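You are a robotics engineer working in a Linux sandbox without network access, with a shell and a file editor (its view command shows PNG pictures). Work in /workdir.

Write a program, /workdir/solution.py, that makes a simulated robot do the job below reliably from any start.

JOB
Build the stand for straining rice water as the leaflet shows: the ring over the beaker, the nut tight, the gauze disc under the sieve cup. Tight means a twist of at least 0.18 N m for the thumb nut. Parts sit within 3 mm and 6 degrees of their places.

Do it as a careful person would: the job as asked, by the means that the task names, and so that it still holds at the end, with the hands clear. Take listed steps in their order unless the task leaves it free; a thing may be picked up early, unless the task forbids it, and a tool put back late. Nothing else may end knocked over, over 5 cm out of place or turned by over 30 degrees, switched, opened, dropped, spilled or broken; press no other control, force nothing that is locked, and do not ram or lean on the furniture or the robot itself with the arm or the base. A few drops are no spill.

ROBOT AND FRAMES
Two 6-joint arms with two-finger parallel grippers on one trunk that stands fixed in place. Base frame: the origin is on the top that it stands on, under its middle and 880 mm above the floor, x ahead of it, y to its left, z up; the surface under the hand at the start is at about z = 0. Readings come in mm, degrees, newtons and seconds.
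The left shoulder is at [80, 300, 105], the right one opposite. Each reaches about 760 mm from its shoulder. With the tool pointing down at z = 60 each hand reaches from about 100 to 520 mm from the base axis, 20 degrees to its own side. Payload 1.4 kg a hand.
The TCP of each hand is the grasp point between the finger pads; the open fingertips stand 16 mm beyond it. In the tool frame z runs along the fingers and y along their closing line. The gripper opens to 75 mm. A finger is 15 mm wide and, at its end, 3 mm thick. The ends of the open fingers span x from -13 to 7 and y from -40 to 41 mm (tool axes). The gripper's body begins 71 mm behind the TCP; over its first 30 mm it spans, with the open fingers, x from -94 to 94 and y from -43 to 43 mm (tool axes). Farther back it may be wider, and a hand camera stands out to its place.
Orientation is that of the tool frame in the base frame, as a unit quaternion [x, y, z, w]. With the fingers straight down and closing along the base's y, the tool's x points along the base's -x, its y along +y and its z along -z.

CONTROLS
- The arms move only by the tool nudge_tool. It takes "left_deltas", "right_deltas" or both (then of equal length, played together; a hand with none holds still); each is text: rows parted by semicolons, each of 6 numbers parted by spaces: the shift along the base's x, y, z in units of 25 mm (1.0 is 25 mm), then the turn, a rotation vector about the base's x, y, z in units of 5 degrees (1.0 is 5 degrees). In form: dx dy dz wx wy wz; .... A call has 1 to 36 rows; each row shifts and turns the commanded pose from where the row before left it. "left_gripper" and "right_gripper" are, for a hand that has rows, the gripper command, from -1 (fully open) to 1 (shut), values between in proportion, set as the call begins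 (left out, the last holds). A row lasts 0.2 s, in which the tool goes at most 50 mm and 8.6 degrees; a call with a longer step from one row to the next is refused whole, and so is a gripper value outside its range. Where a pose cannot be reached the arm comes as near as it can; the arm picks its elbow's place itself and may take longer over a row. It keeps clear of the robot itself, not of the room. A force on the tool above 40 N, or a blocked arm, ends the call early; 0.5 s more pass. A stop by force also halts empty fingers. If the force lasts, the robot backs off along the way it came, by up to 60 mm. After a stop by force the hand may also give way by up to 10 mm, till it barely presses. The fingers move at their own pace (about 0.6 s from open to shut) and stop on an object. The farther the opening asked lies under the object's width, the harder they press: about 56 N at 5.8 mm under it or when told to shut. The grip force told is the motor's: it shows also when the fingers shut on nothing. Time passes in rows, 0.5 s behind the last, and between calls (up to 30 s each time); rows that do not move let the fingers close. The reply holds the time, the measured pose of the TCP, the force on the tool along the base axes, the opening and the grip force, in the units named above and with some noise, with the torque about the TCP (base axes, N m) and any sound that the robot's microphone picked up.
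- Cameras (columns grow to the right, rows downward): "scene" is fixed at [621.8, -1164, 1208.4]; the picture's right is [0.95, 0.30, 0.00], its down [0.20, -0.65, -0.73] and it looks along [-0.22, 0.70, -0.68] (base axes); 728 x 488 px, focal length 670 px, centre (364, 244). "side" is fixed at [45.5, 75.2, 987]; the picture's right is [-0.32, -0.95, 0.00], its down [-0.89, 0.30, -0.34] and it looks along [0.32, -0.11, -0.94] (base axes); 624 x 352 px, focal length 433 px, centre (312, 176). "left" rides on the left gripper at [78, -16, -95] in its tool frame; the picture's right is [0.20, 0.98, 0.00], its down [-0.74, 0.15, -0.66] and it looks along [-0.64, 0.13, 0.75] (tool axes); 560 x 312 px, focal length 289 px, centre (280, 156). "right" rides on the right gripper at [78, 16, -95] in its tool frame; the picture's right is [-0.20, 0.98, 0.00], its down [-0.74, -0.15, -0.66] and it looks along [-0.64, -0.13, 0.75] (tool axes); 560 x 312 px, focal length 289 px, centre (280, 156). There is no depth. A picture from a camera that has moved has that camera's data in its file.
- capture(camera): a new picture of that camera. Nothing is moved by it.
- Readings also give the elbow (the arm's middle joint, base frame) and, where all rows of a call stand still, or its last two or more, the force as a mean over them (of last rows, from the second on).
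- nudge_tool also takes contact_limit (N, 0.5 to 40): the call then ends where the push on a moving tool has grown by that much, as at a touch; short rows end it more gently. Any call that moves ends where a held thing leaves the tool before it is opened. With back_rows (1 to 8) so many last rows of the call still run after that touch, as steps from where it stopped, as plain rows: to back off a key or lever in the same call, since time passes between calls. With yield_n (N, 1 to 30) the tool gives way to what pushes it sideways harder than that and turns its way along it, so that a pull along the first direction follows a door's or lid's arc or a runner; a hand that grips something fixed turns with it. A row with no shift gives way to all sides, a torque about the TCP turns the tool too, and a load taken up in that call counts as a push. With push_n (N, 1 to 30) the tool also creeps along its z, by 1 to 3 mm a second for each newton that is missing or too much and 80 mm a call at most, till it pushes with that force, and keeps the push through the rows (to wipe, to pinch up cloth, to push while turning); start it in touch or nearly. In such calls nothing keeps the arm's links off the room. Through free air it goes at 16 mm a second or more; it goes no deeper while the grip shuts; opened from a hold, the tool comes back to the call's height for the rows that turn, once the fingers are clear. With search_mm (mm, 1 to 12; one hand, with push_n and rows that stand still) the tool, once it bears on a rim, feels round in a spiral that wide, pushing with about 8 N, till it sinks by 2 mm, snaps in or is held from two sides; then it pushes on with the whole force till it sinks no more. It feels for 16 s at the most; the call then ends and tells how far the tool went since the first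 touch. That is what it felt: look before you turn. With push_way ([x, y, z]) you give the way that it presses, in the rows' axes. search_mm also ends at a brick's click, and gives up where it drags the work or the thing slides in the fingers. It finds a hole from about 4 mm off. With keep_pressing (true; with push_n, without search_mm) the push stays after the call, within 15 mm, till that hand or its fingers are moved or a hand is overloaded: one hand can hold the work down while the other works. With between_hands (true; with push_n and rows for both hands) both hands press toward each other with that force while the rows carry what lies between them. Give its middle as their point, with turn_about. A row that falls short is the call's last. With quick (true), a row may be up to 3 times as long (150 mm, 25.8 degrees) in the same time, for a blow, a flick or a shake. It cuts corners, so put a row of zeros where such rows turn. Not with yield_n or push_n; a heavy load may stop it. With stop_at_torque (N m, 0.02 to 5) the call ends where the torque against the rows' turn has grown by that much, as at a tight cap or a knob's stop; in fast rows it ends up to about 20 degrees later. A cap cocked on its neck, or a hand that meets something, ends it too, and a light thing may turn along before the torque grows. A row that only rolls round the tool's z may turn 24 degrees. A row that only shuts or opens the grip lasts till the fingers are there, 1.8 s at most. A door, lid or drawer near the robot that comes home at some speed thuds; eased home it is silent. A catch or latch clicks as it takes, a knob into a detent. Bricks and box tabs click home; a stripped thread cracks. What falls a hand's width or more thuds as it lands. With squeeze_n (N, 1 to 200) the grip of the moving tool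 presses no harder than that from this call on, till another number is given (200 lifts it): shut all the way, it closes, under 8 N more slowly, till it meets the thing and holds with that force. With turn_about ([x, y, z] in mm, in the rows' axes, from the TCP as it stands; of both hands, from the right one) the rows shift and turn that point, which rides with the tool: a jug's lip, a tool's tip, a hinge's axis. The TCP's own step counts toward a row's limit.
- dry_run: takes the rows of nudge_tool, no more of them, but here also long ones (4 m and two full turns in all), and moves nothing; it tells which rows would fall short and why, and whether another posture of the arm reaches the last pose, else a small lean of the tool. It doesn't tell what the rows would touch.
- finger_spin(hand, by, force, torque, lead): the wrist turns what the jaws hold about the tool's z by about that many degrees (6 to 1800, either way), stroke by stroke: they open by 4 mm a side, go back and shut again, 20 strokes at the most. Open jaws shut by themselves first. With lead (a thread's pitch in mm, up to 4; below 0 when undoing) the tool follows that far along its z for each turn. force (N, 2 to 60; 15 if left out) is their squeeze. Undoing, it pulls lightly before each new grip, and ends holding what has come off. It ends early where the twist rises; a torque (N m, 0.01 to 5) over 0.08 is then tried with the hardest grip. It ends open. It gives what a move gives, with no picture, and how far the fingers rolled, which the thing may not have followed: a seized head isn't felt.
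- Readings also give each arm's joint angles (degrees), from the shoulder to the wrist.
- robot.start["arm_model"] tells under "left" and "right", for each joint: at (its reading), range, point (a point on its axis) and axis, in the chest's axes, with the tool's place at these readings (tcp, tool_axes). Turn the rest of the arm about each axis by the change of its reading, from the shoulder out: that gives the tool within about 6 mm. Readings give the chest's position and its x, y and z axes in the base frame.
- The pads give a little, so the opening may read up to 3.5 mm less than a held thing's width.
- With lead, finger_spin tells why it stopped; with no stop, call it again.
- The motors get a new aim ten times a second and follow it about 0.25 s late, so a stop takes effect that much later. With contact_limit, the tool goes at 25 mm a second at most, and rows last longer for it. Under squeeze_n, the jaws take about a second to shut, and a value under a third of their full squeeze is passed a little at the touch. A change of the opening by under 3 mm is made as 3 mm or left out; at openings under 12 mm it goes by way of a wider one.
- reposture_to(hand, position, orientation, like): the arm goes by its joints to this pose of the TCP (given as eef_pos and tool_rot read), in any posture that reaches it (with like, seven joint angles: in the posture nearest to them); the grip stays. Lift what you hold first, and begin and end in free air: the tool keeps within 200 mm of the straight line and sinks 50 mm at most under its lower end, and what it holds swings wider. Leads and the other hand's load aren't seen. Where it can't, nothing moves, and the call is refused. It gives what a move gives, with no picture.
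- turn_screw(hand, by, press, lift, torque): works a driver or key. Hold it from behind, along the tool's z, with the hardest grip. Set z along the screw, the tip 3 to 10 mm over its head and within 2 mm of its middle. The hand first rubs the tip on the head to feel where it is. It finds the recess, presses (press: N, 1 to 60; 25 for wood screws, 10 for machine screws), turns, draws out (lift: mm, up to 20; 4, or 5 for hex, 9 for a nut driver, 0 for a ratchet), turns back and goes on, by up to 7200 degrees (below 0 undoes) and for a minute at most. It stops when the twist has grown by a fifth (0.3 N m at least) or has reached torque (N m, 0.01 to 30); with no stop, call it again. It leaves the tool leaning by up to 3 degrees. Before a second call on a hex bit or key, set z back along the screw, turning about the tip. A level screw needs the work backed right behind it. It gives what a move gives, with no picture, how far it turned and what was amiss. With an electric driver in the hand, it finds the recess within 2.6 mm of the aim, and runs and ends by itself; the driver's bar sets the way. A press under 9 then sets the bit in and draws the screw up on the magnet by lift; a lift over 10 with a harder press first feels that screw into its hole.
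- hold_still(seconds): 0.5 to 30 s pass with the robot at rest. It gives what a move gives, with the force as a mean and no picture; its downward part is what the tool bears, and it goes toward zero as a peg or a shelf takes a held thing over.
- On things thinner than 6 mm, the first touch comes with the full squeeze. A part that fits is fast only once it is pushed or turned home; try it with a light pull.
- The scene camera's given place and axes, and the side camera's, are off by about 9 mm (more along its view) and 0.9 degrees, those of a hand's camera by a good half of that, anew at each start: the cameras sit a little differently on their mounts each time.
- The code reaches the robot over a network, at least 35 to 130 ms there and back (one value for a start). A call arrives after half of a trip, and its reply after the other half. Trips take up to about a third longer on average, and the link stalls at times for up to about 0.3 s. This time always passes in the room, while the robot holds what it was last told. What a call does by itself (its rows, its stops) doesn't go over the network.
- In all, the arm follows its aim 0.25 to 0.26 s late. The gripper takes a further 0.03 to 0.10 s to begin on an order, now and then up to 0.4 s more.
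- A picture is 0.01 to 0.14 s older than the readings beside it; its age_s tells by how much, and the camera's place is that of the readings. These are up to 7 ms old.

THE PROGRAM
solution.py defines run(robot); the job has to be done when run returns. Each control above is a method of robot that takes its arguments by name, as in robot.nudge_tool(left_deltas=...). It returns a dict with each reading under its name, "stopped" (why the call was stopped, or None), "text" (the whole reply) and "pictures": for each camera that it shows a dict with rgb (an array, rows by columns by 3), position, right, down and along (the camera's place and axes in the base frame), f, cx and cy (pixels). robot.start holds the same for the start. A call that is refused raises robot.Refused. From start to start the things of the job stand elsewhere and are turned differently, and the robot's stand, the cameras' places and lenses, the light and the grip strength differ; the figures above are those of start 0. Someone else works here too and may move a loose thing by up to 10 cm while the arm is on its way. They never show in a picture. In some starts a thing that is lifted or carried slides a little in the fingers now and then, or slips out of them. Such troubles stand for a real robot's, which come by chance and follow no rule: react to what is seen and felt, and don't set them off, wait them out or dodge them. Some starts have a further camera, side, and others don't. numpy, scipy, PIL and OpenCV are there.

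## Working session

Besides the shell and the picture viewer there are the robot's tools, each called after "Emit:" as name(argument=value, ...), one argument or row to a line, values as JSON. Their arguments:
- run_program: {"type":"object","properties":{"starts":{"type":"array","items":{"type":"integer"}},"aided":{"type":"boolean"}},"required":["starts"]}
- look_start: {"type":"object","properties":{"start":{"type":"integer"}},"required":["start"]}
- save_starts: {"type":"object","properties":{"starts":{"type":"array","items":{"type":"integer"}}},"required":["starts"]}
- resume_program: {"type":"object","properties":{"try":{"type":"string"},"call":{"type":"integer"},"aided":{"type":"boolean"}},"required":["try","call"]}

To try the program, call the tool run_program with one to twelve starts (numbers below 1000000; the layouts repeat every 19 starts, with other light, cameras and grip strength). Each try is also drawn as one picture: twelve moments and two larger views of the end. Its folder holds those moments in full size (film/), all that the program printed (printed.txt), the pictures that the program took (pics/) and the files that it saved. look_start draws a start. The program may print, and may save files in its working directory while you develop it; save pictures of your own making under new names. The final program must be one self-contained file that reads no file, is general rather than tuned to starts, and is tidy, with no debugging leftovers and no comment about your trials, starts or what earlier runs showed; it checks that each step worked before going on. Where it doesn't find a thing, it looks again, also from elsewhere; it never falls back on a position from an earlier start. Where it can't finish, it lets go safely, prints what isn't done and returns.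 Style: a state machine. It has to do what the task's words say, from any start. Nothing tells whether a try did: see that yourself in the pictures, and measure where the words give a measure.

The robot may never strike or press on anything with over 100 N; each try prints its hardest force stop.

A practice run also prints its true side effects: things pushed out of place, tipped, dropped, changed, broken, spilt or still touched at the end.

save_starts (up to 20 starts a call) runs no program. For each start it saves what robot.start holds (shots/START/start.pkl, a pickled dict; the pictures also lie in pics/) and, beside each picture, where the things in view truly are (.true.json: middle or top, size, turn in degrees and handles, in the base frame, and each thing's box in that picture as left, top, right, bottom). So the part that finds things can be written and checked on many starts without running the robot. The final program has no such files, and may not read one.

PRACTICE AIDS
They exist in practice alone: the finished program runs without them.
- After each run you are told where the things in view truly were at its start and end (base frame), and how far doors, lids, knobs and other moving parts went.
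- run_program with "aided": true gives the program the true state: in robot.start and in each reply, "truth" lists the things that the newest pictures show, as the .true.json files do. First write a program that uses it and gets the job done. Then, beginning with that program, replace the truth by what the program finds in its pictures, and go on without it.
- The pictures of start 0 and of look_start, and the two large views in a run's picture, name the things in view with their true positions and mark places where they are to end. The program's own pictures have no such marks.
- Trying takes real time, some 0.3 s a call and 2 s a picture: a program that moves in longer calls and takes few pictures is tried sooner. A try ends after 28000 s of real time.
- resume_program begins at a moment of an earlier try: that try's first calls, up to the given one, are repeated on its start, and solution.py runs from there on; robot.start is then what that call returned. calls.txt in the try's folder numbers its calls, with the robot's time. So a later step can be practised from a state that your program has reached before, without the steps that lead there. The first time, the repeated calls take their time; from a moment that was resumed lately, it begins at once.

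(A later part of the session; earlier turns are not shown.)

```bash
cd /workdir && cat src/40_view* src/45_eyes*
```

```text
# ---------------------------------------------------------------------------------------------------- pictures

# hue, its spread, and the saturations between which a pixel comes to count as that colour
HUES = {'crimson': (345, 12, .3, .45), 'green': (132, 20, .25, .4), 'yellow': (57, 9, .28, .42),
        'brown': (23, 8, .28, .42), 'gold': (41, 9, .38, .52), 'wood': (32, 9, .18, .3), 'slate': (208, 20, .08, .15)}


class View:
    """One picture, with its camera's pose in the board's frame."""

    def __init__(self, picture, balance=(1, 1, 1)):
        self.raw = cv2.GaussianBlur(picture['rgb'].astype(np.float32), (0, 0), .6)
        self.size = np.array(self.raw.shape[1::-1])
        self.focal, self.centre = picture['f'], np.array([picture['cx'], picture['cy']]) - .5
        frame = np.array([picture['right'], picture['down'], picture['along']]).T
        self.pose = pose(picture['position'], Rotation.from_matrix(frame).as_matrix())
        self.balance(balance)

    def balance(self, gains):
        self.image, self.tints = self.raw * np.float32(gains), {}
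        self.hsv = cv2.cvtColor(self.image / 255, cv2.COLOR_RGB2HSV)

    def tint(self, colour):
        """How well each pixel fits a colour, from 0 to 1."""
        if colour not in self.tints:
            hue, saturation, value = cv2.split(self.hsv)
            if colour in HUES:
                middle, spread, low, high = HUES[colour]
                fit = ramp(abs(wrap(hue - middle)), 2.2 * spread, spread) * ramp(saturation, low, high)
                fit *= ramp(value, .18, .28) if colour == 'slate' else ramp(value, .05, .1)
            elif colour == 'pale':
                fit = ramp(saturation, .2, .12) * (1 - self.tint('slate')) * ramp(value, .22, .36)
            elif colour == 'clear':
                fit = np.full_like(value, .6)
            elif colour == 'dark':
                fit = ramp(saturation, .35, .2) * ramp(value, .55, .35)
            else:
                blue = self.image[..., 2] - self.image[..., 0]
                dent = cv2.morphologyEx(self.image[..., 0], cv2.MORPH_BLACKHAT, np.ones((5, 5), np.uint8))
                fit = ramp(dent / (self.image[..., 0] + dent + 15), .025, .11) * ramp(blue / (value * 255 + 10), .1, .25)
            self.tints[colour] = fit.astype(np.float32)
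        return self.tints[colour]

    def local(self, points):
        return (points - origin(self.pose)) @ axes(self.pose)

    def pixels(self, points):
        local = self.local(points)
        return local[..., :2] / np.maximum(local[..., 2:], 1e-3) * self.focal + self.centre

    def holds(self, pixels, margin=3):
        return ((pixels > margin) & (pixels < self.size - 1 - margin)).all(-1)

    def sample(self, image, pixels):
        maps = np.clip(pixels, -9, 9999).astype(np.float32)
        return cv2.remap(image, maps[..., 0], maps[..., 1], cv2.INTER_LINEAR, borderMode=cv2.BORDER_REPLICATE)

    def enlarge(self, values):
        """Picture of the values of every fourth pixel."""
        return np.float32(values).reshape(self.size[1] // 4, -1).repeat(4, 0).repeat(4, 1)

    def may_show(self, mesh, T):
        local = self.local(place(T, mesh.centre))
        slope = self.size / 2 / self.focal
        return ((abs(local[:2]) - slope * local[2]) / np.hypot(1, slope) < mesh.radius).all()

    def depths(self, bodies, pixels):
        """Depth of the nearest of the bodies (mesh, pose) at each pixel."""
        rays = np.c_[(pixels - self.centre) / self.focal, np.ones(len(pixels))]
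        nearest = np.full(len(rays), np.inf)
        for mesh, T in bodies:
            if not self.may_show(mesh, T):
                continue
            M = inverse(self.pose) @ T
            quads, normals = place(M, mesh.corners)[mesh.quads], mesh.normals @ axes(M).T
            offsets = (normals * place(M, mesh.middles)).sum(1)
            front = (offsets < 0) & (quads[..., 2].max(1) > 5)
            if not front.any():
                continue
            quads, normals, offsets = quads[front], normals[front], offsets[front]
            flat = quads[..., :2] / np.maximum(quads[..., 2:], 1e-3)
            low, high = flat.min(1), flat.max(1)
            near = np.flatnonzero(((rays[:, :2] >= low.min(0)) & (rays[:, :2] <= high.max(0))).all(1))
            u, v = rays[near, :1], rays[near, 1:2]
            i, j = np.nonzero((u >= low[:, 0]) & (u <= high[:, 0]) & (v >= low[:, 1]) & (v <= high[:, 1]))
            i = near[i]
            inside = ((np.cross(quads, np.roll(quads, -1, 1))[j] * rays[i, None]).sum(2) <= 1e-9).all(1)
            i, j = i[inside], j[inside]
            np.minimum.at(nearest, i, offsets[j] / np.minimum((normals[j] * rays[i]).sum(1), -1e-9))
        return nearest

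    def trace(self, starts, ends, outer, bodies, spacing):
        """Evenly spaced visible points on edges: their places, pixels, picture normals and silhouette flags."""
        reach = norm((starts + ends) / 2 - origin(self.pose))
        lengths = np.minimum(norm(self.pixels(starts) - self.pixels(ends)),
                             1.5 * self.focal * norm(starts - ends) / reach)
        total = np.r_[0, np.cumsum(lengths)]
        marks = np.arange(spacing / 2, total[-1], spacing)
        edge = np.searchsorted(total, marks) - 1
        along = (ends - starts)[edge]
        points = starts[edge] + along * ((marks - total[edge]) / lengths[edge])[:, None]
        pixels, depth = self.pixels(points), self.local(points)[:, 2]
        normals = unit(self.pixels(points + 1e-3 * along) - pixels)[:, ::-1] * [1, -1]
        keep = np.flatnonzero((depth > 20) & self.holds(pixels))
        probes = pixels[keep] + .15 * normals[keep] * outer[edge[keep], None]
        keep = keep[self.depths(bodies, probes) > depth[keep] - 1]
        return points[keep], pixels[keep], normals[keep], outer[edge[keep]]

    def profiles(self, image, pixels, normals, offsets):
        tangents = normals[:, ::-1] * [-1, 1]
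        lines = pixels[:, None] + offsets[:, None] * normals[:, None]
        return sum(self.sample(image, lines + shift * tangents[:, None]) for shift in (-1.2, 0, 1.2)) / 3

    def matches(self, pixels, normals, outer, colour, reach):
        """Offsets along the normals at which the picture shows a fitting edge or line, and their weights."""
        offsets = np.arange(-reach - 3, reach + 3.1, .5)
        if colour == 'line':
            red = self.profiles(self.image[..., 0], pixels, normals, offsets)
            strength = np.minimum(red[:, :-8], red[:, 8:]) - red[:, 4:-4]
            strength = 200 * np.maximum(strength, 0) / (red[:, 4:-4] + 40)
            weight = self.profiles(self.tint('line'), pixels, normals, offsets)[:, 4:-4] * .8 + .2
        else:
            rgb = self.profiles(self.image, pixels, normals, offsets)
            strength = norm(rgb[:, 5:-3] - rgb[:, 3:-5])
            tint = self.profiles(self.tint(colour), pixels, normals, offsets)
            inside, outside = tint[:, :-8], tint[:, 8:]
            weight = np.where(outer[:, None], (.25 + .75 * inside) * (1 - .4 * outside),
                              .1 + .6 * np.maximum(inside, outside))
        left, middle, right = strength[:, :-2], strength[:, 1:-1], strength[:, 2:]
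        shift = .25 * (left - right) / np.minimum(left - 2 * middle + right, -1e-6)
        score = ((middle > left) & (middle >= right)) * weight[:, 1:-1] * middle ** 2 / (middle ** 2 + 64)
        best = np.argsort(-score, 1)[:, :int(min(8, 2 + reach / 4))]
        return np.take_along_axis(offsets[5:-5] + np.clip(shift, -1, 1), best, 1), np.take_along_axis(score, best, 1)

    def slopes(self, points, normals):
        """How far the points move along their picture normals for a twist of their body."""
        local = self.local(points)
        push = np.c_[normals, -(normals * local[:, :2]).sum(1) / local[:, 2]] * (self.focal / local[:, 2:])
        push = push @ axes(self.pose).T
        return np.c_[push, np.cross(points, push)]


def robust_fit(slopes, offsets, weights, mean, starts, scales, gain=.15):
    """Linear fit to ambiguous matches under a unit normal prior, from many starts: solution and information."""
    size = len(mean)
    x = mean + np.random.default_rng(0).normal(size=(starts, size))
    x[0] = 0
    products = (slopes[:, :, None] * slopes[:, None]).reshape(len(slopes), -1)
    for scale in scales:
        misses = offsets - (x @ slopes.T)[..., None]
        fits = weights * np.exp(-.5 * (misses / scale) ** 2)
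        total = fits.sum(2)
        trust = total / (total + .2) * gain / scale ** 2
        pull = (trust * (fits * misses).sum(2) / (total + 1e-9)) @ slopes + mean - x
        information = (trust @ products).reshape(-1, size, size) + np.eye(size)
        x = x + np.linalg.solve(information, pull[..., None])[..., 0]
    misses = offsets - (x @ slopes.T)[..., None]
    fits = (weights * np.exp(-.5 * (misses / max(scales[-1], 1)) ** 2)).max(2)
    best = np.argmax(2 * gain * fits.sum(1) - .5 * ((x - mean) ** 2).sum(1))
    return x[best], information[best]


class Eyes:
    """Takes pictures with the hand cameras and brings the belief into line with them."""

    def __init__(self, robot, arms, belief):
        self.robot, self.arms, self.belief = robot, arms, belief
        self.gains = {hand: np.ones(3) for hand in HANDS}
        self.views = {}
        self.loose = set(PARTS)

    def capture(self, hand):
        view = View(self.robot.capture(camera=hand)['pictures'][hand], self.gains[hand])
        self.belief.drift(hand)
        self.views[hand] = view
        return view

    def meshes(self):
        """All that hides other things, by name, with its pose."""
        found = {name: [(thing.mesh, self.belief.pose(name))] for name, thing in THINGS.items()
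                 if name in self.belief and thing.lines is None}
        for hand, arm in self.arms.items():
            tool = self.belief.pose(hand)
            found[hand] = [(finger_mesh(round(arm.width)), tool), (PALM, tool)]
        return found

    def measure(self, hands, names, spacing):
        """For each camera and body: outline points, and their sensitivity to the belief's variables."""
        meshes = self.meshes()
        bodies = sum(meshes.values(), [])
        traces = []
        for hand in hands:
            view = self.views[hand]
            view.pose, camera = self.belief.camera(hand)
            for name in names:
                T, body = self.belief.body(name)
                thing = THINGS.get(name) or Thing(meshes[name][0][0], 'dark', [])
                if not view.may_show(thing.mesh, T):
                    continue
                eye = place(inverse(T), origin(view.pose))
                edges = [(*thing.mesh.outline(eye), thing.colour if thing.lines is None else 'clear')]
                if thing.lines is not None:
                    starts, ends = thing.lines[:, thing.facing(eye)]
                    edges.append((starts, ends, np.zeros(len(starts), bool), thing.colour))
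                span = thing.mesh.radius * view.focal / norm(thing.mesh.centre - eye)
                for starts, ends, outer, colour in edges:
                    step = spacing * np.clip(span / 50, .5, 1.5) * (1.5 if colour == 'clear' else 1)
                    points, pixels, normals, outer = view.trace(place(T, starts), place(T, ends), outer, bodies, step)
                    if len(points):
                        slopes = view.slopes(points, normals) @ (body - camera)
                        traces.append((view, (pixels, normals, outer, colour), slopes))
        return traces

    def fit(self, hands, names, most=48):
        """Iterated Kalman update from the outlines of the named bodies; gives how well they match, from 0 to 1."""
        belief = self.belief
        spreads, directions = np.linalg.eigh(belief.covariance)
        root = directions * np.sqrt(np.maximum(spreads, 0))
        total, reach, rounds = np.zeros(belief.size), None, 2
        while rounds:
            traces = self.measure(hands, names, 4 if reach and reach < 10 else 7)
            if sum(len(slopes) for _, _, slopes in traces) < 8:
                return 0
            slopes = np.vstack([slopes for _, _, slopes in traces]) @ root
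            reach = reach or int(np.clip(3.5 * np.percentile(norm(slopes), 90), 4, most))
            offsets, weights = map(np.vstack, zip(*[view.matches(*trace, reach) for view, trace, _ in traces]))
            strengths, basis = np.linalg.eigh(slopes.T @ slopes)
            basis = basis[:, strengths > min(.1, strengths[-1] / 2)]
            scales = np.maximum(reach * np.array([.27, .18, .13, .09, .06]), .8)
            step, information = robust_fit(slopes @ basis, offsets, weights, -total @ basis,
                                           1 if reach <= 4 else min(reach ** 2 // 5 + 5, 300), scales)
            total += basis @ step
            belief.shift(root @ basis @ step)
            rounds -= reach <= 4
            reach = max(reach // 3, 4)
        shrink = root @ basis
        belief.covariance = belief.covariance - shrink @ (np.eye(len(step)) - np.linalg.inv(information)) @ shrink.T
        misses = offsets - (slopes @ basis @ step)[:, None]
        return (weights * np.exp(-.5 * misses ** 2)).max(1).mean()

    def agreement(self, hands, name, least=.2):
        """Share of the visible surface of a part that shows its colour; None where too little of it is in view."""
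        part, T = PARTS[name], self.belief.pose(name)
        points = place(T, part.mesh.samples if part.lines is None else part.lines[0])
        others = sum((bodies for other, bodies in self.meshes().items() if other != name), [])
        shares = []
        for hand in hands:
            view = self.views[hand]
            view.pose = self.belief.camera(hand)[0]
            pixels, tint = view.pixels(points), view.tint(part.colour)
            visible = view.holds(pixels) & (view.depths(others, pixels) > view.local(points)[:, 2] - 1)
            share = view.sample(tint, pixels[None])[0]
            if part.lines is not None:
                visible &= part.facing(place(inverse(T), origin(view.pose)))
                share -= view.sample(tint, view.pixels(points + np.outer([-5, 5], T[:3, 2])[:, None])).mean(0)
            shares += list(share[visible])
        return np.mean(shares) if len(shares) > least * len(points) else None

    def set_balance(self, hand):
        """Takes out the camera's colour cast, by the colour of the board."""
        view = self.views[hand]
        view.pose = self.belief.camera(hand)[0]
        points = grid(range(-140, 141, 10), range(-200, 201, 10), [BOARD_TOP])
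        pixels = view.pixels(points)
        free = view.holds(pixels) & (view.depths(sum(self.meshes().values(), []), pixels) > view.local(points)[:, 2] - 1)
        if free.sum() > 100:
            colours = view.sample(view.raw, pixels[None])[0][free] + 1
            self.gains[hand] = np.clip(BOARD_COLOUR / np.median(colours / colours[:, 1:2], 0), .8, 1.25)
            view.balance(self.gains[hand])

    def find_board(self, hand):
        """Finds the board by the colours of its top, the foot and the cone, in the newest picture of a camera."""
        view, belief = self.views[hand], self.belief
        belief.reset('base', pose(), np.zeros(6))
        view.pose = belief.camera(hand)[0]
        boards = grid(range(220, 520, 12), range(-200, 220, 12), [0], range(-30, 31, 10))
        boards = yawed(boards[:, 3], boards[:, :3])
        patches = [('slate', .5, grid((-135, -70, 70, 135), (-195, -90, 90, 195), [BOARD_TOP])),
                   ('slate', -.5, grid((-175, 175), (-140, 0, 140), [0])),
                   ('crimson', 1, place(FIXTURES['foot'].home, FIXTURES['foot'].mesh.samples[:32])),
                   ('green', .5, place(PARTS['cone'].home, PARTS['cone'].mesh.samples[:16])),
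                   ('brown', .3, place(PARTS['post'].home, PARTS['post'].mesh.samples[:16]))]
        scores = 0
        for colour, weight, points in patches:
            pixels = view.pixels(place(boards, points))
            scores += weight * (view.sample(view.tint(colour), pixels) * view.holds(pixels)).mean(1)
        belief.reset('base', inverse(boards[np.argmax(scores)]), [25, 25, 2, .1, .1, 4])
        return scores.max() > .5 and self.fit([hand], list(FIXTURES), 60) > .3

    def guesses(self, hands, name, near):
        """For each way that a loose part can lie, the poses at which its colour is best matched."""
        part, meshes = PARTS[name], self.meshes()
        spots = grid(np.arange(-300, 180, 4), np.arange(-280, 300, 4), [0])
        spots = spots if near is None else spots[norm(spots[:, :2] - near[:2]) < 130]
        spots[:, 2] = BOARD_TOP * over_board(spots)
        spots[FIXTURES['foot'].bulk[0].distance(place(inverse(FIXTURES['foot'].home), spots)) <= 0, 2] += 14
        maps, likely = [], np.zeros(len(spots), bool)
        for hand in hands:
            view = self.views[hand]
            view.pose = self.belief.camera(hand)[0]
            coarse = grid(range(2, view.size[1], 4), range(2, view.size[0], 4))[:, ::-1]
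            depth, tint = np.full(len(coarse), 9999.), view.tint(part.colour)
            for other, bodies in meshes.items():
                if other not in (name, 'board'):
                    depths = view.depths(bodies, coarse)
                    depth = np.minimum(depth, depths)
                    if other in HANDS or THINGS[other].colour == part.colour:
                        tint = tint * (1 - cv2.dilate(view.enlarge(np.isfinite(depths)), np.ones((5, 5))))
            if part.lines is not None:
                tint = cv2.GaussianBlur(cv2.dilate(tint, np.ones((3, 3))), (0, 0), 1)
            maps.append((view, tint, view.enlarge(depth)))
            pixels = view.pixels(spots + np.outer([min(part.mesh.centre[2], 20), part.mesh.centre[2] * 1.6], Z)[:, None])
            haze = cv2.blur(tint, (int(part.mesh.radius),) * 2)
            likely |= (view.holds(pixels, -15) & (view.sample(haze, pixels) > .06)).any(0)
        spots, guesses = spots[likely], []
        for lie, height in part.rests if len(spots) else ():
            found = []
            for yaw in BEARINGS if part.turnable(lie) else [0]:
                T = yawed(yaw) @ pose((0, 0, height), lie)
                T[:2, 3] -= place(T, part.mesh.centre)[:2]
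                inner = place(T, part.mesh.samples[:48] if part.lines is None else part.lines[0][::3])
                ways = unit(circle(1, 0))
                halo = ways * ((place(T, part.mesh.corners) @ ways.T).max(0) + 9)[:, None] + Z * inner[:, 2].mean()
                scores = self.coverage(maps, spots, inner) - .6 * self.coverage(maps, spots, halo)
                for _ in range(1 if part.turnable(lie) else 4):
                    best = np.argmax(scores)
                    found.append((scores[best], pose(spots[best]) @ T))
                    scores[norm(spots - spots[best]) < (25 if part.lines is None else 7)] = -1
            found.sort(key=lambda guess: -guess[0])
            guesses += [T for score, T in found[:4 if part.mesh.radius > 30 else 24] if score > max(.1, found[0][0] / 2)]
        return guesses

    @staticmethod
    def coverage(maps, spots, points):
        hits, seen = 0, len(points) / 4
        points = spots[:, None] + points
        for view, tint, depth in maps:
            pixels = view.pixels(points)
            visible = view.holds(pixels) & (view.sample(depth, pixels) > view.local(points)[..., 2] - 10)
            hits, seen = hits + (view.sample(tint, pixels) * visible).sum(1), seen + visible.sum(1)
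        return hits / seen

    def rate(self, hands, name):
        """Fits a part and tells how sure that is; from 1 on it counts as seen."""
        match, share = self.fit(hands, [name]), self.agreement(hands, name)
        least = {'pale': (.3, .25), 'line': (.245, .25), 'gold': (.3, .3)}.get(PARTS[name].colour, (.33, .5))
        return 0 if share is None else min(match / least[0], 1.5 * share / least[1]) * min(share / least[1], 1)

    def adopt(self, hands, name, trials, least=1):
        """Tries poses for a part, each with a spread and a favour, and keeps the one that explains most, if any fits."""
        belief, top = self.belief, 0
        before = best = belief.save()
        for T, spread, favour in trials:
            belief.restore(before)
            belief.reset(name, T, spread)
            rating = self.rate(hands, name)
            if rating > max(least / favour, 1):
                length = sum(len(slopes) for _, _, slopes in self.measure(hands, [name], 4))
                score = rating * length ** .6 * favour * (1 if tilt(T) < 45 else .87)
                if score > top:
                    top, best = score, belief.save()
        belief.restore(best)
        return best is not before

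    def search(self, hands, name, near=None, hints=()):
        """Looks for a part all over the newest pictures, or near a point."""
        part = PARTS[name]
        trials = [(T, [3, 3, 6, 6, 6, 8], 1.2) for T in hints]
        trials += [(part.home, [1.5, 1.5, .5, 1, 1, 3], 1.3)] * (part.home is not None)
        for T in self.guesses(hands, name, near):
            trials.append((T, [4, 4, .4, .4, .4, 8], 1))
            middle = place(T, part.mesh.centre)
            if over_board(middle, part.mesh.radius) and not over_board(middle, -15):
                outward = np.sign(middle) * np.eye(3)[np.argmax(abs(middle[:2]) - BOARD_HALF)]
                leaning = pose((*origin(T)[:2], BOARD_TOP), turn(15 * np.cross(Z, outward)) @ axes(T))
                trials.append((leaning, [6, 6, 5, 8, 8, 8], .9))
        return self.adopt(hands, name, trials, 1 if near is None else 1.25)

    def doubt(self, hands, name):
        """Tries whether a part is better explained by lying in another way."""
        before, T = self.belief.save(), self.belief.pose(name)
        self.search(hands, name, origin(T), [T])
        if self.belief.pose(name)[:3, 2] @ T[:3, 2] > .9:
            self.belief.restore(before)

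    def track(self, hands, name, spreads):
        """Follows a known part, trying ever wider spreads; the belief changes only where it is seen."""
        before = self.belief.save()
        for spread in spreads:
            self.belief.widen(name, spread)
            if self.rate(hands, name) > 1:
                return True
            self.belief.restore(before)
        return False

    def look(self, hands, focus=None):
        """Takes pictures and updates the cameras and the loose parts.

        Tells whether the part in focus is seen, or None if its place is hidden.
        """
        belief = self.belief
        for hand in hands:
            self.capture(hand)
            self.fit([hand], [name for name in THINGS if name in belief and name not in self.loose and name != focus])
        for name in PARTS:
            if name in belief and name in self.loose and name != focus and self.agreement(hands, name, .6) is not None:
                if not self.track(hands, name, ([.3, .3, .1, .1, .1, .5], [2, 2, .5, 1, 1, 3])):
                    self.search(hands, name, origin(belief.pose(name)))
        if focus not in belief or self.agreement(hands, focus) is None:
            return None
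        if focus in belief.holders:
            return self.track(hands, focus, ([.4, .4, .4, .7, .7, .7], [3, 1, 3, 3, 8, 3], [8, 2, 8, 6, 20, 6]))
        return self.track(hands, focus, ([.7, .7, .2, .3, .3, 1], [3, 3, 2, 3, 3, 5])) or self.search(hands, focus)
```

```bash
cd /workdir && cat src/50_plan*
```

```text
# ---------------------------------------------------------------------------------------------------- planning

@dataclass
class Plan:
    hand: str
    grip: Grip
    hold: object        # the tool in the part's frame
    spin: float = 0     # the part's turn on its place
    stop: object = None     # where it is set down for a new grasp, if it can't go to its place at once


def backed(tools, distance):
    """Tool poses drawn back from a grasp, half along the fingers and half upward."""
    return pose(origin(tools) + distance * unit(Z - tools[..., :3, 2]), axes(tools))


def raised(T, height):
    return pose(Z * height) @ T


@functools.lru_cache(None)
def holds(name):
    """All the grips and tool poses, in the part's frame, at which the open gripper keeps clear of the part."""
    found = []
    for grip in PARTS[name].grips:
        tools = grip.hold(*grid(grip.bearings, grip.pitches).T)
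        balls = np.vstack([PALM_BALLS, np.pad(finger_points(grip.opening), ((0, 0), (0, 1)), constant_values=1)])
        room = np.min([solid.distance(place(tools, balls[:, :3])) - balls[:, 3] for solid in PARTS[name].bulk], (0, 2))
        found += [(grip, tool) for tool in tools[room > 0]]
    return found


class Planner:
    """Chooses grasps, viewpoints and ways that the arms can reach and that touch nothing."""

    def __init__(self, arms, belief, eyes):
        self.arms, self.belief, self.eyes = arms, belief, eyes
        self.random = np.random.default_rng(0)
        self.unknown = 0        # height up to which a part that isn't found yet may stand anywhere

    @contextlib.contextmanager
    def keeping_above(self, height):
        self.unknown = height
        try:
            yield
        finally:
            self.unknown = 0

    def solve(self, hand, goals, start=None):
        return self.arms[hand].chain.solve(inverse(self.belief.values['base']) @ goals, start)

    def tools(self, hand, joints):
        return self.belief.values['base'] @ self.arms[hand].chain.tool(joints)

    def balls(self, hand, joints, openings, load=True):
        """Centres and radii of spheres that cover an arm, its fingers and what it holds."""
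        chain = self.arms[hand].chain
        links = self.belief.values['base'] @ chain.links(joints)
        shoulder, elbow, wrist, side = chain.points[1:5]
        limbs = [(1, np.linspace(shoulder, elbow, 5)[1:], 48), (2, np.linspace(elbow, wrist, 7)[1:], 52),
                 (3, side[None], 44)]
        points = [finger_points(*openings)]
        for name, holder in self.belief.holders.items():
            if load and holder == hand:
                points.append(place(self.belief.values[name], PARTS[name].mesh.samples))
        points = np.vstack(points)
        centres = [place(links[..., i, :, :], middles) for i, middles, _ in limbs]
        centres.append(place(links[..., 5, :, :] @ chain.end, np.vstack([PALM_BALLS[:, :3], points])))
        radii = [np.full(len(middles), radius) for _, middles, radius in limbs] + [PALM_BALLS[:, 3], 0 * points[:, 0]]
        return np.concatenate(centres, -2), np.concatenate(radii)

    def from_own_arm(self, hand, joints, points):
        """How far points keep from the upper arm and the shoulder's stand."""
        chain, base = self.arms[hand].chain, self.belief.values['base']
        shoulder, elbow = np.moveaxis(place(base @ chain.links(joints)[..., 1, :, :], chain.points[1:3]), -2, 0)
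        offsets, bone = points - shoulder[..., None, :], (elbow - shoulder)[..., None, :]
        shares = np.clip((offsets * bone).sum(-1) / (bone ** 2).sum(-1), 0, 1)
        stand = rod(68, 0, 130, place(base, chain.points[0])[:2])
        return np.minimum(norm(offsets - shares[..., None] * bone) - 44, stand.distance(points))

    def obstacles(self, skip=()):
        solids = [([solid], T) for solid, T in SURROUNDINGS] + [([rod(45, 0, 900)], self.belief.values['base'])]
        if 'top' not in skip:
            solids.append(([Block((-999, -999, -99), (999, 999, 0)),
                            Block((-290, -290, -99), (190, 290, self.unknown))], pose()))
        solids += [(thing.bulk, self.belief.pose(name)) for name, thing in THINGS.items()
                   if name in self.belief and name not in self.belief.holders and name not in skip]
        return [(bulk, inverse(T)) for bulk, T in solids]

    def clearance(self, hand, openings=(), load=True, skip=(), alone=False, later=()):
        """Gives a function that tells how far postures of an arm keep from everything else.

        Later lists postures that the other arm is to take.
        """
        obstacles, other = self.obstacles(skip), OTHER[hand]
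        others, sizes = self.balls(other, np.array([self.belief.joints(other), *later]), [self.arms[other].width])
        thin = (sizes > 10) | (np.arange(len(sizes)) % 4 == 0)
        others, sizes = np.vstack(others[:, thin]), np.tile(np.maximum(sizes[thin], 6), len(others))

        def distance(joints, scale=1):
            centres, radii = self.balls(hand, joints, openings or [self.arms[hand].width], load)
            nearest = np.full(centres.shape[:-1], np.inf)
            for bulk, T in obstacles:
                local = centres @ axes(T).T + origin(T)
                for solid in bulk:
                    nearest = np.minimum(nearest, solid.distance(local))
            nearest[..., 10:] = np.minimum(nearest[..., 10:], self.from_own_arm(hand, joints, centres[..., 10:, :]))
            if not alone:
                squares = (centres ** 2).sum(-1)[..., None] - 2 * centres @ others.T + (others ** 2).sum(-1)
                nearest = np.minimum(nearest, (np.sqrt(np.maximum(squares, 0)) - sizes).min(-1) - 15)
            return (nearest - np.multiply.outer(scale, radii)).min(-1)
        return distance

    def route(self, hand, goal):
        """Postures from the present one to the goal, between which the joints can move evenly."""
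        chain, start, distance = self.arms[hand].chain, self.belief.joints(hand), self.clearance(hand)
        ends = np.array([start, goal])
        tips, room = origin(chain.tool(ends)), distance(ends)
        lever = np.array([7, 7, 6, 4, 3.5, 2])

        def free(corners, wanted):
            path = np.vstack([np.linspace(a, b, int(norm((b - a) * lever) / 14) + 2)
                              for a, b in zip(corners, corners[1:])])
            needed = (room - 1 + .2 * norm(origin(chain.tool(path))[:, None] - tips)).min(1)
            return (distance(path) >= np.minimum(needed, wanted)).all()

        def detour(near):
            size = self.random.uniform(.15, 1)
            joints = near + size * (self.random.normal(size=6) * [14, 14, 18, 20, 12, 12] + [0, -18, 5, -5, 0, 0])
            return np.clip(joints, chain.low + 6, chain.high - 6)

        ways = [[detour(start + self.random.uniform(.1, .9) * (goal - start))] for _ in range(150)]
        ways += [[detour(start), detour(goal)] for _ in range(250)]
        ways = [ends] + sorted((np.array([start, *way, goal]) for way in ways),
                               key=lambda corners: norm(np.diff(corners, axis=0) * lever).sum())
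        for wanted in (25, 12):
            for corners in ways:
                if (distance(corners[1:-1]) >= wanted).all() and free(corners, wanted):
                    return corners
        raise NoWay(f'no free way for the {hand} arm')

    def strain(self, name, hand, grip, tools, rise, back=35):
        """Cost of gripping a part at each tool pose, and of coming from above or behind; infinite if it can't be."""
        marks = np.round(tools[..., :3, :] * [50, 50, 50, 1] + .123).reshape(-1, 12)
        _, first, copies = np.unique(marks, axis=0, return_index=True, return_inverse=True)
        distinct = tools.reshape(-1, 4, 4)[first]
        cost = np.full(len(distinct), np.inf)
        fit = np.flatnonzero(distinct[:, 2, 2] < -.25)
        if len(fit):
            stations = np.array([distinct, backed(distinct, back), raised(distinct, rise)])
            joints, margins = self.solve(hand, stations[:, fit])
            margin = margins.min(0)
            fit, joints, margin = fit[margin > 3], joints[:, margin > 3], margin[margin > 3]
        if len(fit):
            room = self.clearance(hand, np.linspace(grip.width, grip.opening, 3).tolist(), False, [name], True)
            room, bare = room(joints, np.array([1, 1 - SPARE])[:, None, None]).min(1)
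            cost[fit] = np.where(bare > 0, ramp(margin, 13, 3) ** 2 + np.maximum(1 - room / 6, 0) ** 2, np.inf)
            cost[fit] += (abs(joints[0, :, 5]) / 120) ** 2 / 2 + (abs(joints[0, :, 4] - 90) / 60) ** 2 / 2
        return cost[copies.ravel()].reshape(tools.shape[:-2])

    def costs(self, name, plans, poses, rise):
        """Strain for each of the part's poses (rows) and each plan's hold (columns)."""
        costs = []
        for (hand, grip), group in itertools.groupby(plans, lambda plan: (plan.hand, plan.grip)):
            costs.append(self.strain(name, hand, grip, poses[:, None] @ np.array([plan.hold for plan in group]), rise))
        return np.hstack(costs)

    def stops(self, name):
        """Poses in which a part can lie free on the board."""
        part, obstacles = PARTS[name], self.obstacles([name, 'board', 'top'])

        def room(points):
            return np.min([solid.distance(place(T, points.reshape(-1, 3))).reshape(points.shape[:-1])
                           for bulk, T in obstacles for solid in bulk], 0)
        spots = grid(range(-100, 101, 10), range(-160, 161, 10), [BOARD_TOP])
        free, poses = np.minimum(room(spots + 5 * Z), 75) - norm(spots) / 50, []
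        for _ in range(3):
            spot = spots[np.argmax(free)]
            free[norm(spots - spot) < 70] = -99
            for lie, height in part.rests:
                T = pose((0, 0, height), lie)
                T[:2, 3] -= place(T, [0, 0, part.mesh.centre[2]])[:2]
                poses += list(yawed(BEARINGS if part.turnable(lie) else [0], spot) @ T)
        poses = np.array(poses)
        return poses[room(place(poses, part.mesh.samples)).min(1) > 8]

    def taking(self, name, shun=()):
        """A plan for each hold, and the cost of taking the part so from where it lies."""
        plans = [Plan(hand, grip, hold) for hand in HANDS for grip, hold in holds(name)]
        extras = [plan.grip.cost + plan.hold[2, 2] / 2 + .5 + sum(norm(gap(plan.hold, T)[3:]) < 25 for T in shun)
                  for plan in plans]
        return plans, self.costs(name, plans, self.belief.pose(name)[None], PARTS[name].draw)[0] + extras

    def plan(self, name, seat, held=None, shun=(), ahead=(), aside=False):
        """The best way to bring a part to its seat, or to a stop on the way or aside.

        Held is the plan of a part that is in hand, and shun lists holds that have failed. Ahead tells where other
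        parts will stand when it is this one's turn.
        """
        part, now = PARTS[name], self.belief.pose(name)
        plans, taking = self.taking(name, shun)
        if held:
            plans, taking = plans + [held], np.r_[taking + np.inf, 0]
        spins = np.array(part.headings if len(part.headings) else BEARINGS)
        with self.belief.supposing(ahead):
            putting = self.costs(name, plans, seat @ yawed(spins), part.stages[0])
        putting += abs(wrap(spins + heading(seat) - heading(now)))[:, None] / 400
        spins, putting = spins[np.argmin(putting, 0)], putting.min(0)
        totals = taking + putting + (np.inf if aside or ahead else 0)
        best = np.argmin(totals)
        cost, choice = totals[best], replace(plans[best], spin=spins[best], stop=None)
        stops, firsts = self.stops(name), np.argsort(taking)[:min(np.isfinite(taking).sum(), 60)]
        if cost > 2.5 and len(stops) and len(firsts):
            firsts, seconds = np.sort(firsts), np.flatnonzero(np.isfinite(putting))
            there = taking[firsts] + self.costs(name, [plans[i] for i in firsts], stops, 30)
            onward = np.full(len(stops), 12.)
            useful = np.flatnonzero(np.isfinite(there.min(1)))
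            if len(useful) and len(seconds) and not aside:
                with self.belief.supposing(ahead):
                    again = self.costs(name, [plans[i] for i in seconds], stops[useful], part.draw)
                onward[useful] = np.minimum(onward[useful], (again + putting[seconds]).min(1))
            totals = there + (onward + tilt(stops) / 90)[:, None] + 1
            stop, first = np.unravel_index(np.argmin(totals), totals.shape)
            if totals[stop, first] < cost:
                cost, choice = totals[stop, first], replace(plans[firsts[first]], stop=stops[stop])
        if not np.isfinite(cost):
            raise Setback('no way to grip and place it')
        return choice

    def sweep(self, name, hand, grip, hold):
        """The longest run of turns about the upright through which a hand can follow a round part that it holds so."""
        turns = np.arange(-150, 151, 5) - bearing(hold)
        fits = np.isfinite(self.strain(name, hand, grip, yawed(turns, origin(self.belief.pose(name))) @ hold, 6, 6))
        runs = np.split(turns, np.flatnonzero(np.diff(fits)) + 1)[int(not fits[0])::2]
        return max(runs, key=len, default=[])

    def viewpoints(self, hand, targets, distances, hidden=(), across=None, tried=(), later=()):
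        """The best postures whose camera sees the target points, if possible at right angles to the way across."""
        belief, view = self.belief, self.eyes.views[hand]
        yaw, pitch, reach = grid(range(-135, 136, 15), range(-25, 56, 10), distances).T
        cameras = pose(R=aim(yaw, pitch)) @ belief.values[hand, 'mount']
        sights = axes(cameras) @ unit(np.array([0, -.15, 1]))
        cameras = pose(targets.mean(0) - reach[:, None] * sights, axes(cameras))
        tools = cameras @ inverse(belief.values[hand, 'mount'])
        joints, margin = self.solve(hand, tools)
        fit = np.flatnonzero((margin > 5) & (origin(tools)[:, 2] > 85) & (sights[:, 2] < -.25))
        room = self.clearance(hand, [WIDEST], later=later)(joints[fit])
        fit, room = fit[room > 22], room[room > 22]
        scores = -reach[fit] / 500 - ramp(room, 45, 22) * .2 - abs(sights[fit, 2] + .5) * .4
        if across is not None:
            scores -= (unit(sights[fit, :2]) @ unit(across[:2])) ** 2 * .6
        for eye in tried:
            scores -= ramp(norm(origin(cameras[fit]) - eye), 120, 0)
        bodies = sum((bodies for name, bodies in self.eyes.meshes().items() if name not in (hand, *hidden)), [])
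        ranked, kept = [], view.pose
        for k in np.argsort(-scores)[:40]:
            view.pose = cameras[fit[k]]
            pixels = view.pixels(targets)
            depths = view.depths(bodies + [(finger_mesh(WIDEST), tools[fit[k]])], pixels)
            seen = view.holds(pixels, 15) & (depths > view.local(targets)[:, 2])
            landmarks = view.holds(view.pixels(place(FIXTURES['foot'].home, FIXTURES['foot'].mesh.samples)))
            ranked.append((scores[k] + 1.5 * seen.mean() + .4 * landmarks.mean(), fit[k]))
        view.pose = kept
        return [joints[k] for _, k in sorted(ranked, reverse=True)[:4]]
```

```bash
cd /workdir && cat src/60_move*
```

```text
# ------------------------------------------------------------------------------------------------------ motion

def eased(count):
    """Shares of a way that start and end gently."""
    return (1 - np.cos(np.arange(1, count + 1) / count * np.pi)) / 2


class Mover:
    """Moves the arms in joint space, leading each joint by its friction."""
    SUBSETS = np.array(list(itertools.product((0, 1), repeat=6)))[1:]
    SCATTER = np.array([.08, .2, .3, .12, .08, .15])        # of the smallest step of each joint
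    REST = np.array([.55, .1, .05, .3, .55, .55])           # share of the lead that keeps a joint still

    def __init__(self, robot, arms, belief, planner):
        self.robot, self.arms, self.belief, self.planner = robot, arms, belief, planner

    def read(self, reply):
        for arm in self.arms.values():
            arm.read(reply)

    def command(self, hand, T):
        """Sets the commanded pose anew, in the base frame."""
        arm = self.arms[hand]
        self.read(self.robot.reposture_to(hand=hand, position=origin(T).tolist(), like=arm.posture,
                                          orientation=Rotation.from_matrix(axes(T)).as_quat().tolist()))
        arm.command, arm.rows_sent = arm.chain.solve(T, arm.reading)[0], 0

    def anchor(self, hand):
        """Takes up the command again from where the tool is, after the robot has changed it."""
        arm = self.arms[hand]
        arm.command = arm.reading.copy()
        with contextlib.suppress(self.robot.Refused):
            self.command(hand, arm.pose)
        arm.way = np.sign(arm.command - arm.reading)

    def refresh(self, hand):
        """Gives the command anew as a pose, so that the errors of many rows don't add up."""
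        if self.arms[hand].rows_sent > 10:
            with contextlib.suppress(self.robot.Refused):
                self.command(hand, self.arms[hand].chain.tool(self.holding_still(hand)))

    def send(self, hand, commands, **options):
        arm = self.arms[hand]
        rows = arm.rows(commands)
        for first in range(0, len(rows), 36):
            texts, ends = zip(*rows[first:first + 36])
            reply = self.robot.nudge_tool(**{hand + '_deltas': '; '.join(texts)}, **options)
            arm.command, arm.rows_sent = ends[-1], arm.rows_sent + len(ends)
            self.read(reply)
            if reply['stopped'] or 'out of reach' in reply['text']:
                self.anchor(hand)
                if 'stop_at_torque' in options and 'torque' in (reply['stopped'] or ''):
                    raise Resistance
                if reply['stopped']:
                    raise Setback(reply['stopped'])
                raise NoWay(f'the {hand} arm fell short')

    def holding_still(self, hand, share=REST):
        arm = self.arms[hand]
        return self.belief.joints(hand) - self.belief.bias(hand) + share * arm.lead(arm.sliding)

    def jaws(self, hand, opening, squeeze=None):
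        """Opens the fingers so far, or shuts them with that squeeze, with the arm's joints at rest."""
        options = {hand + '_gripper': float(1 - 2 * opening / WIDEST)}
        if squeeze:
            options['squeeze_n'] = squeeze
        if abs(self.holding_still(hand) - self.arms[hand].command).max() > 1:
            self.send(hand, [self.holding_still(hand)] * 2)
        self.send(hand, [self.arms[hand].command], **options)

    def effort(self, hand, joints, point, forces):
        """How far the commands must lead the joints for forces at a point of the tool."""
        base, chain = self.belief.values['base'], self.arms[hand].chain
        J = axes(base) @ chain.jacobian(joints, place(chain.tool(joints), point))[1][:3]
        return forces @ J / RAD / 1000 / STIFFNESS

    def follow(self, hand, path, free=True, force=0, **options):
        """Goes along true postures; in free air it learns the joints' friction from where they end."""
        arm, bias = self.arms[hand], self.belief.bias(hand)
        if free:
            self.refresh(hand)
        anchor = turning = self.belief.joints(hand)
        commands = []
        for i, joints in enumerate(path):
            ahead = path[min(i + 1, len(path) - 1)] - anchor
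            way = np.where(abs(ahead) > .12, np.sign(ahead), arm.way)
            turning, arm.way = np.where(way != arm.way, anchor, turning), way
            starting = (abs(anchor - turning) < .3) & (abs(path[-1] - turning) > .3) & (i < len(path) - 1)
            anchor = np.where((joints - anchor) * way > 0, joints, anchor)
            lead = arm.lead(arm.sliding * np.where(starting, arm.sticking, 1), joints)
            lead *= np.where(abs(path - turning).max(0) > .12, 1, self.REST)
            commands.append(anchor - bias + lead + self.effort(hand, joints, (0, 0, 0), -force * Z))
        self.send(hand, commands, **options)
        lags = arm.command + bias - self.belief.joints(hand)
        if free and abs(lags).max() > 5:
            self.anchor(hand)
            raise Setback(f'the {hand} arm is held up')
        for j in np.flatnonzero(free & (abs(anchor - turning) > 1.5)):
            side = int(arm.way[j] > 0)
            arm.sliding[side, j] += .3 * (np.clip(lags[j] / arm.lead()[j], .4, 2.2) - arm.sliding[side, j])

    def travel(self, hand, goal, pace=24):
        """Goes to a posture by a free way, at about that many mm a row."""
        corners = self.planner.route(hand, goal)
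        lengths = np.r_[0, np.cumsum(norm(np.diff(corners, axis=0) * [6, 6, 5, 4, 4, 4]))]
        marks = eased(int(lengths[-1] / pace) + 3) * lengths[-1]
        self.follow(hand, np.array([np.interp(marks, lengths, column) for column in corners.T]).T)

    def visit(self, hand, postures):
        """Goes to the first of the postures that there is a free way to; tells whether there is one."""
        for joints in postures:
            with contextlib.suppress(NoWay):
                self.travel(hand, joints)
                return True
        return False

    def reach(self, hand, goal, pace=24):
        joints, margin = self.planner.solve(hand, goal)
        if margin < 1:
            raise Setback(f'out of the {hand} arm\'s reach')
        self.travel(hand, joints, pace)

    def glide(self, hand, poses, **options):
        path, margins = self.planner.solve(hand, poses, self.belief.joints(hand))
        if margins.min() < min(margins[0], 0) - 1:
            raise Setback(f'out of the {hand} arm\'s reach')
        self.follow(hand, path, **options)

    def line(self, hand, goal, pace=6, free=True):
        """Moves the tool straight to a pose."""
        tool = self.belief.pose(hand)
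        step = gap(tool, goal)
        shares = eased(int(max(norm(step[:3]), 3 * norm(step[3:])) / pace) + 3)
        self.glide(hand, moved(tool, np.outer(shares, step)), free=free)

    def swing(self, hand, centre, angle, goal=None, pace=8, **options):
        """Turns the tool about the upright through a point, blending into the goal if there is one."""
        shares = eased(int(abs(angle) / pace) + 2)
        turns = yawed(angle * shares, centre) @ pose(-centre)
        tool = self.belief.pose(hand)
        step = np.zeros(6) if goal is None else gap(tool, inverse(turns[-1]) @ goal)
        self.glide(hand, turns @ moved(tool, np.outer(shares, step)), **options)

    def jacobian(self, hand, key):
        """Shift of a point of the tool, and the tool's turn, for one degree of each joint."""
        base, chain, joints = self.belief.values['base'], self.arms[hand].chain, self.belief.joints(hand)
        J = chain.jacobian(joints, place(chain.tool(joints), key))[1]
        return np.vstack([axes(base) @ J[:3], axes(base) @ J[3:]])

    def miss(self, hand, goal, key):
        """The step that brings a point of the tool, and the tool's axes, to where they are at the goal."""
        tool = self.belief.pose(hand)
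        return np.r_[place(goal, key) - place(tool, key), gap(tool, goal)[3:]]

    def trim(self, hand, goal, key, weights, rounds=8):
        """Steps the fewest joints till each weighted miss is under 1; key is the tool's point that counts."""
        arm = self.arms[hand]
        for _ in range(rounds):
            before, miss = self.belief.joints(hand), weights @ self.miss(hand, goal, key)
            if abs(miss).max() < 1:
                return True
            self.refresh(hand)
            J = weights @ self.jacobian(hand, key) * self.SUBSETS[:, None]
            Jt = np.swapaxes(J, 1, 2)
            steps = np.linalg.solve(Jt @ J + .1 * np.eye(6), (Jt @ miss)[..., None])[..., 0]
            scatter = (norm(Jt) * (self.SCATTER + .2 * np.minimum(abs(steps), 1))) ** 2
            step = steps[np.argmin(norm((J @ steps[..., None])[..., 0] - miss) ** 2 + .5 * scatter.sum(1))]
            active, large = abs(step) > .02, abs(step) > .7
            arm.way = np.where(active, np.sign(step), arm.way)
            rest, slide = self.holding_still(hand), self.holding_still(hand, 1) + step
            kick = self.holding_still(hand, 0) + arm.lead(arm.sliding * arm.sticking) + np.where(large, step, 2 * step)
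            commands = [np.where(large, kick, rest), np.where(large, slide, np.where(active, kick, rest)),
                        np.where(large, slide, rest + step)]
            self.send(hand, commands + [rest + step] * int(large.any()))
            short = (before + step - self.belief.joints(hand)) * arm.way
            for j in np.flatnonzero(active & (~large | (short > .7 * abs(step)))):
                change = np.clip(short[j], -.4, .25) + .2 * (short[j] > .7 * abs(step[j]))
                side = int(arm.way[j] > 0)
                change /= abs(arm.lead(arm.sliding)[j])
                arm.sticking[side, j] = np.clip(arm.sticking[side, j] + change, .8, 2.4)
        return abs(weights @ self.miss(hand, goal, key)).max() < 1

    def arc(self, hand, key):
        """How a point of the tool moves for each mm that the shoulder joint alone lowers it."""
        shift = self.jacobian(hand, key)[:3, 1]
        return shift / -shift[2]

    def dip(self, hand, key, depth, force):
        """Lowers the tool by the shoulder joint alone, so that the other joints' friction keeps its way exact.

        Tells whether it got that deep before the push rose to the force.
        """
        arm = self.arms[hand]
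        end = self.belief.joints(hand)[1] - depth / self.jacobian(hand, key)[2, 1]
        arm.way[1] = 1
        lead = arm.lead(arm.sliding)[1]
        most = 1.35 * lead + self.effort(hand, self.belief.joints(hand), key, -force * Z)[1]
        command = self.holding_still(hand)
        command[1] = self.holding_still(hand, .8)[1]
        for _ in range(12):
            left, here = end - self.belief.joints(hand)[1], self.holding_still(hand, 0)[1]
            if left < .1 or command[1] - here > most:
                break
            step = np.eye(6)[1] * np.clip(here + lead + left - command[1], .25, .7)
            self.send(hand, [command + step / 2, command + step])
            command = command + step
        return end - self.belief.joints(hand)[1] < .2

    def feel_in(self, hand, radius):
        """Lets the robot feel for a hole under what the hand holds."""
        self.read(self.robot.nudge_tool(**{hand + '_deltas': '0 0 0 0 0 0; 0 0 0 0 0 0'}, push_n=6,
                                        push_way=[0, 0, -1], search_mm=radius))
        self.anchor(hand)

    def press(self, hand, key, force, wiggle=0):
        """Pushes a point of the tool straight down for a moment, if asked with a sideways force that circles."""
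        arm = self.arms[hand]
        forces = np.outer([.35, .7, 1, 1], -force * Z)
        if wiggle:
            forces = np.vstack([forces, np.tile(circle(wiggle, -force, 6), (2, 1)), forces[-1]])
        sinking = np.linalg.lstsq(self.jacobian(hand, key), np.r_[-Z, 0, 0, 0], rcond=None)[0]
        arm.way = np.sign(sinking)
        start = self.holding_still(hand, ramp(abs(sinking), 0, .05))
        with contextlib.suppress(NoWay):
            self.send(hand, start + self.effort(hand, self.belief.joints(hand), key, forces))
        self.send(hand, [self.holding_still(hand, .3)] * 2)
```

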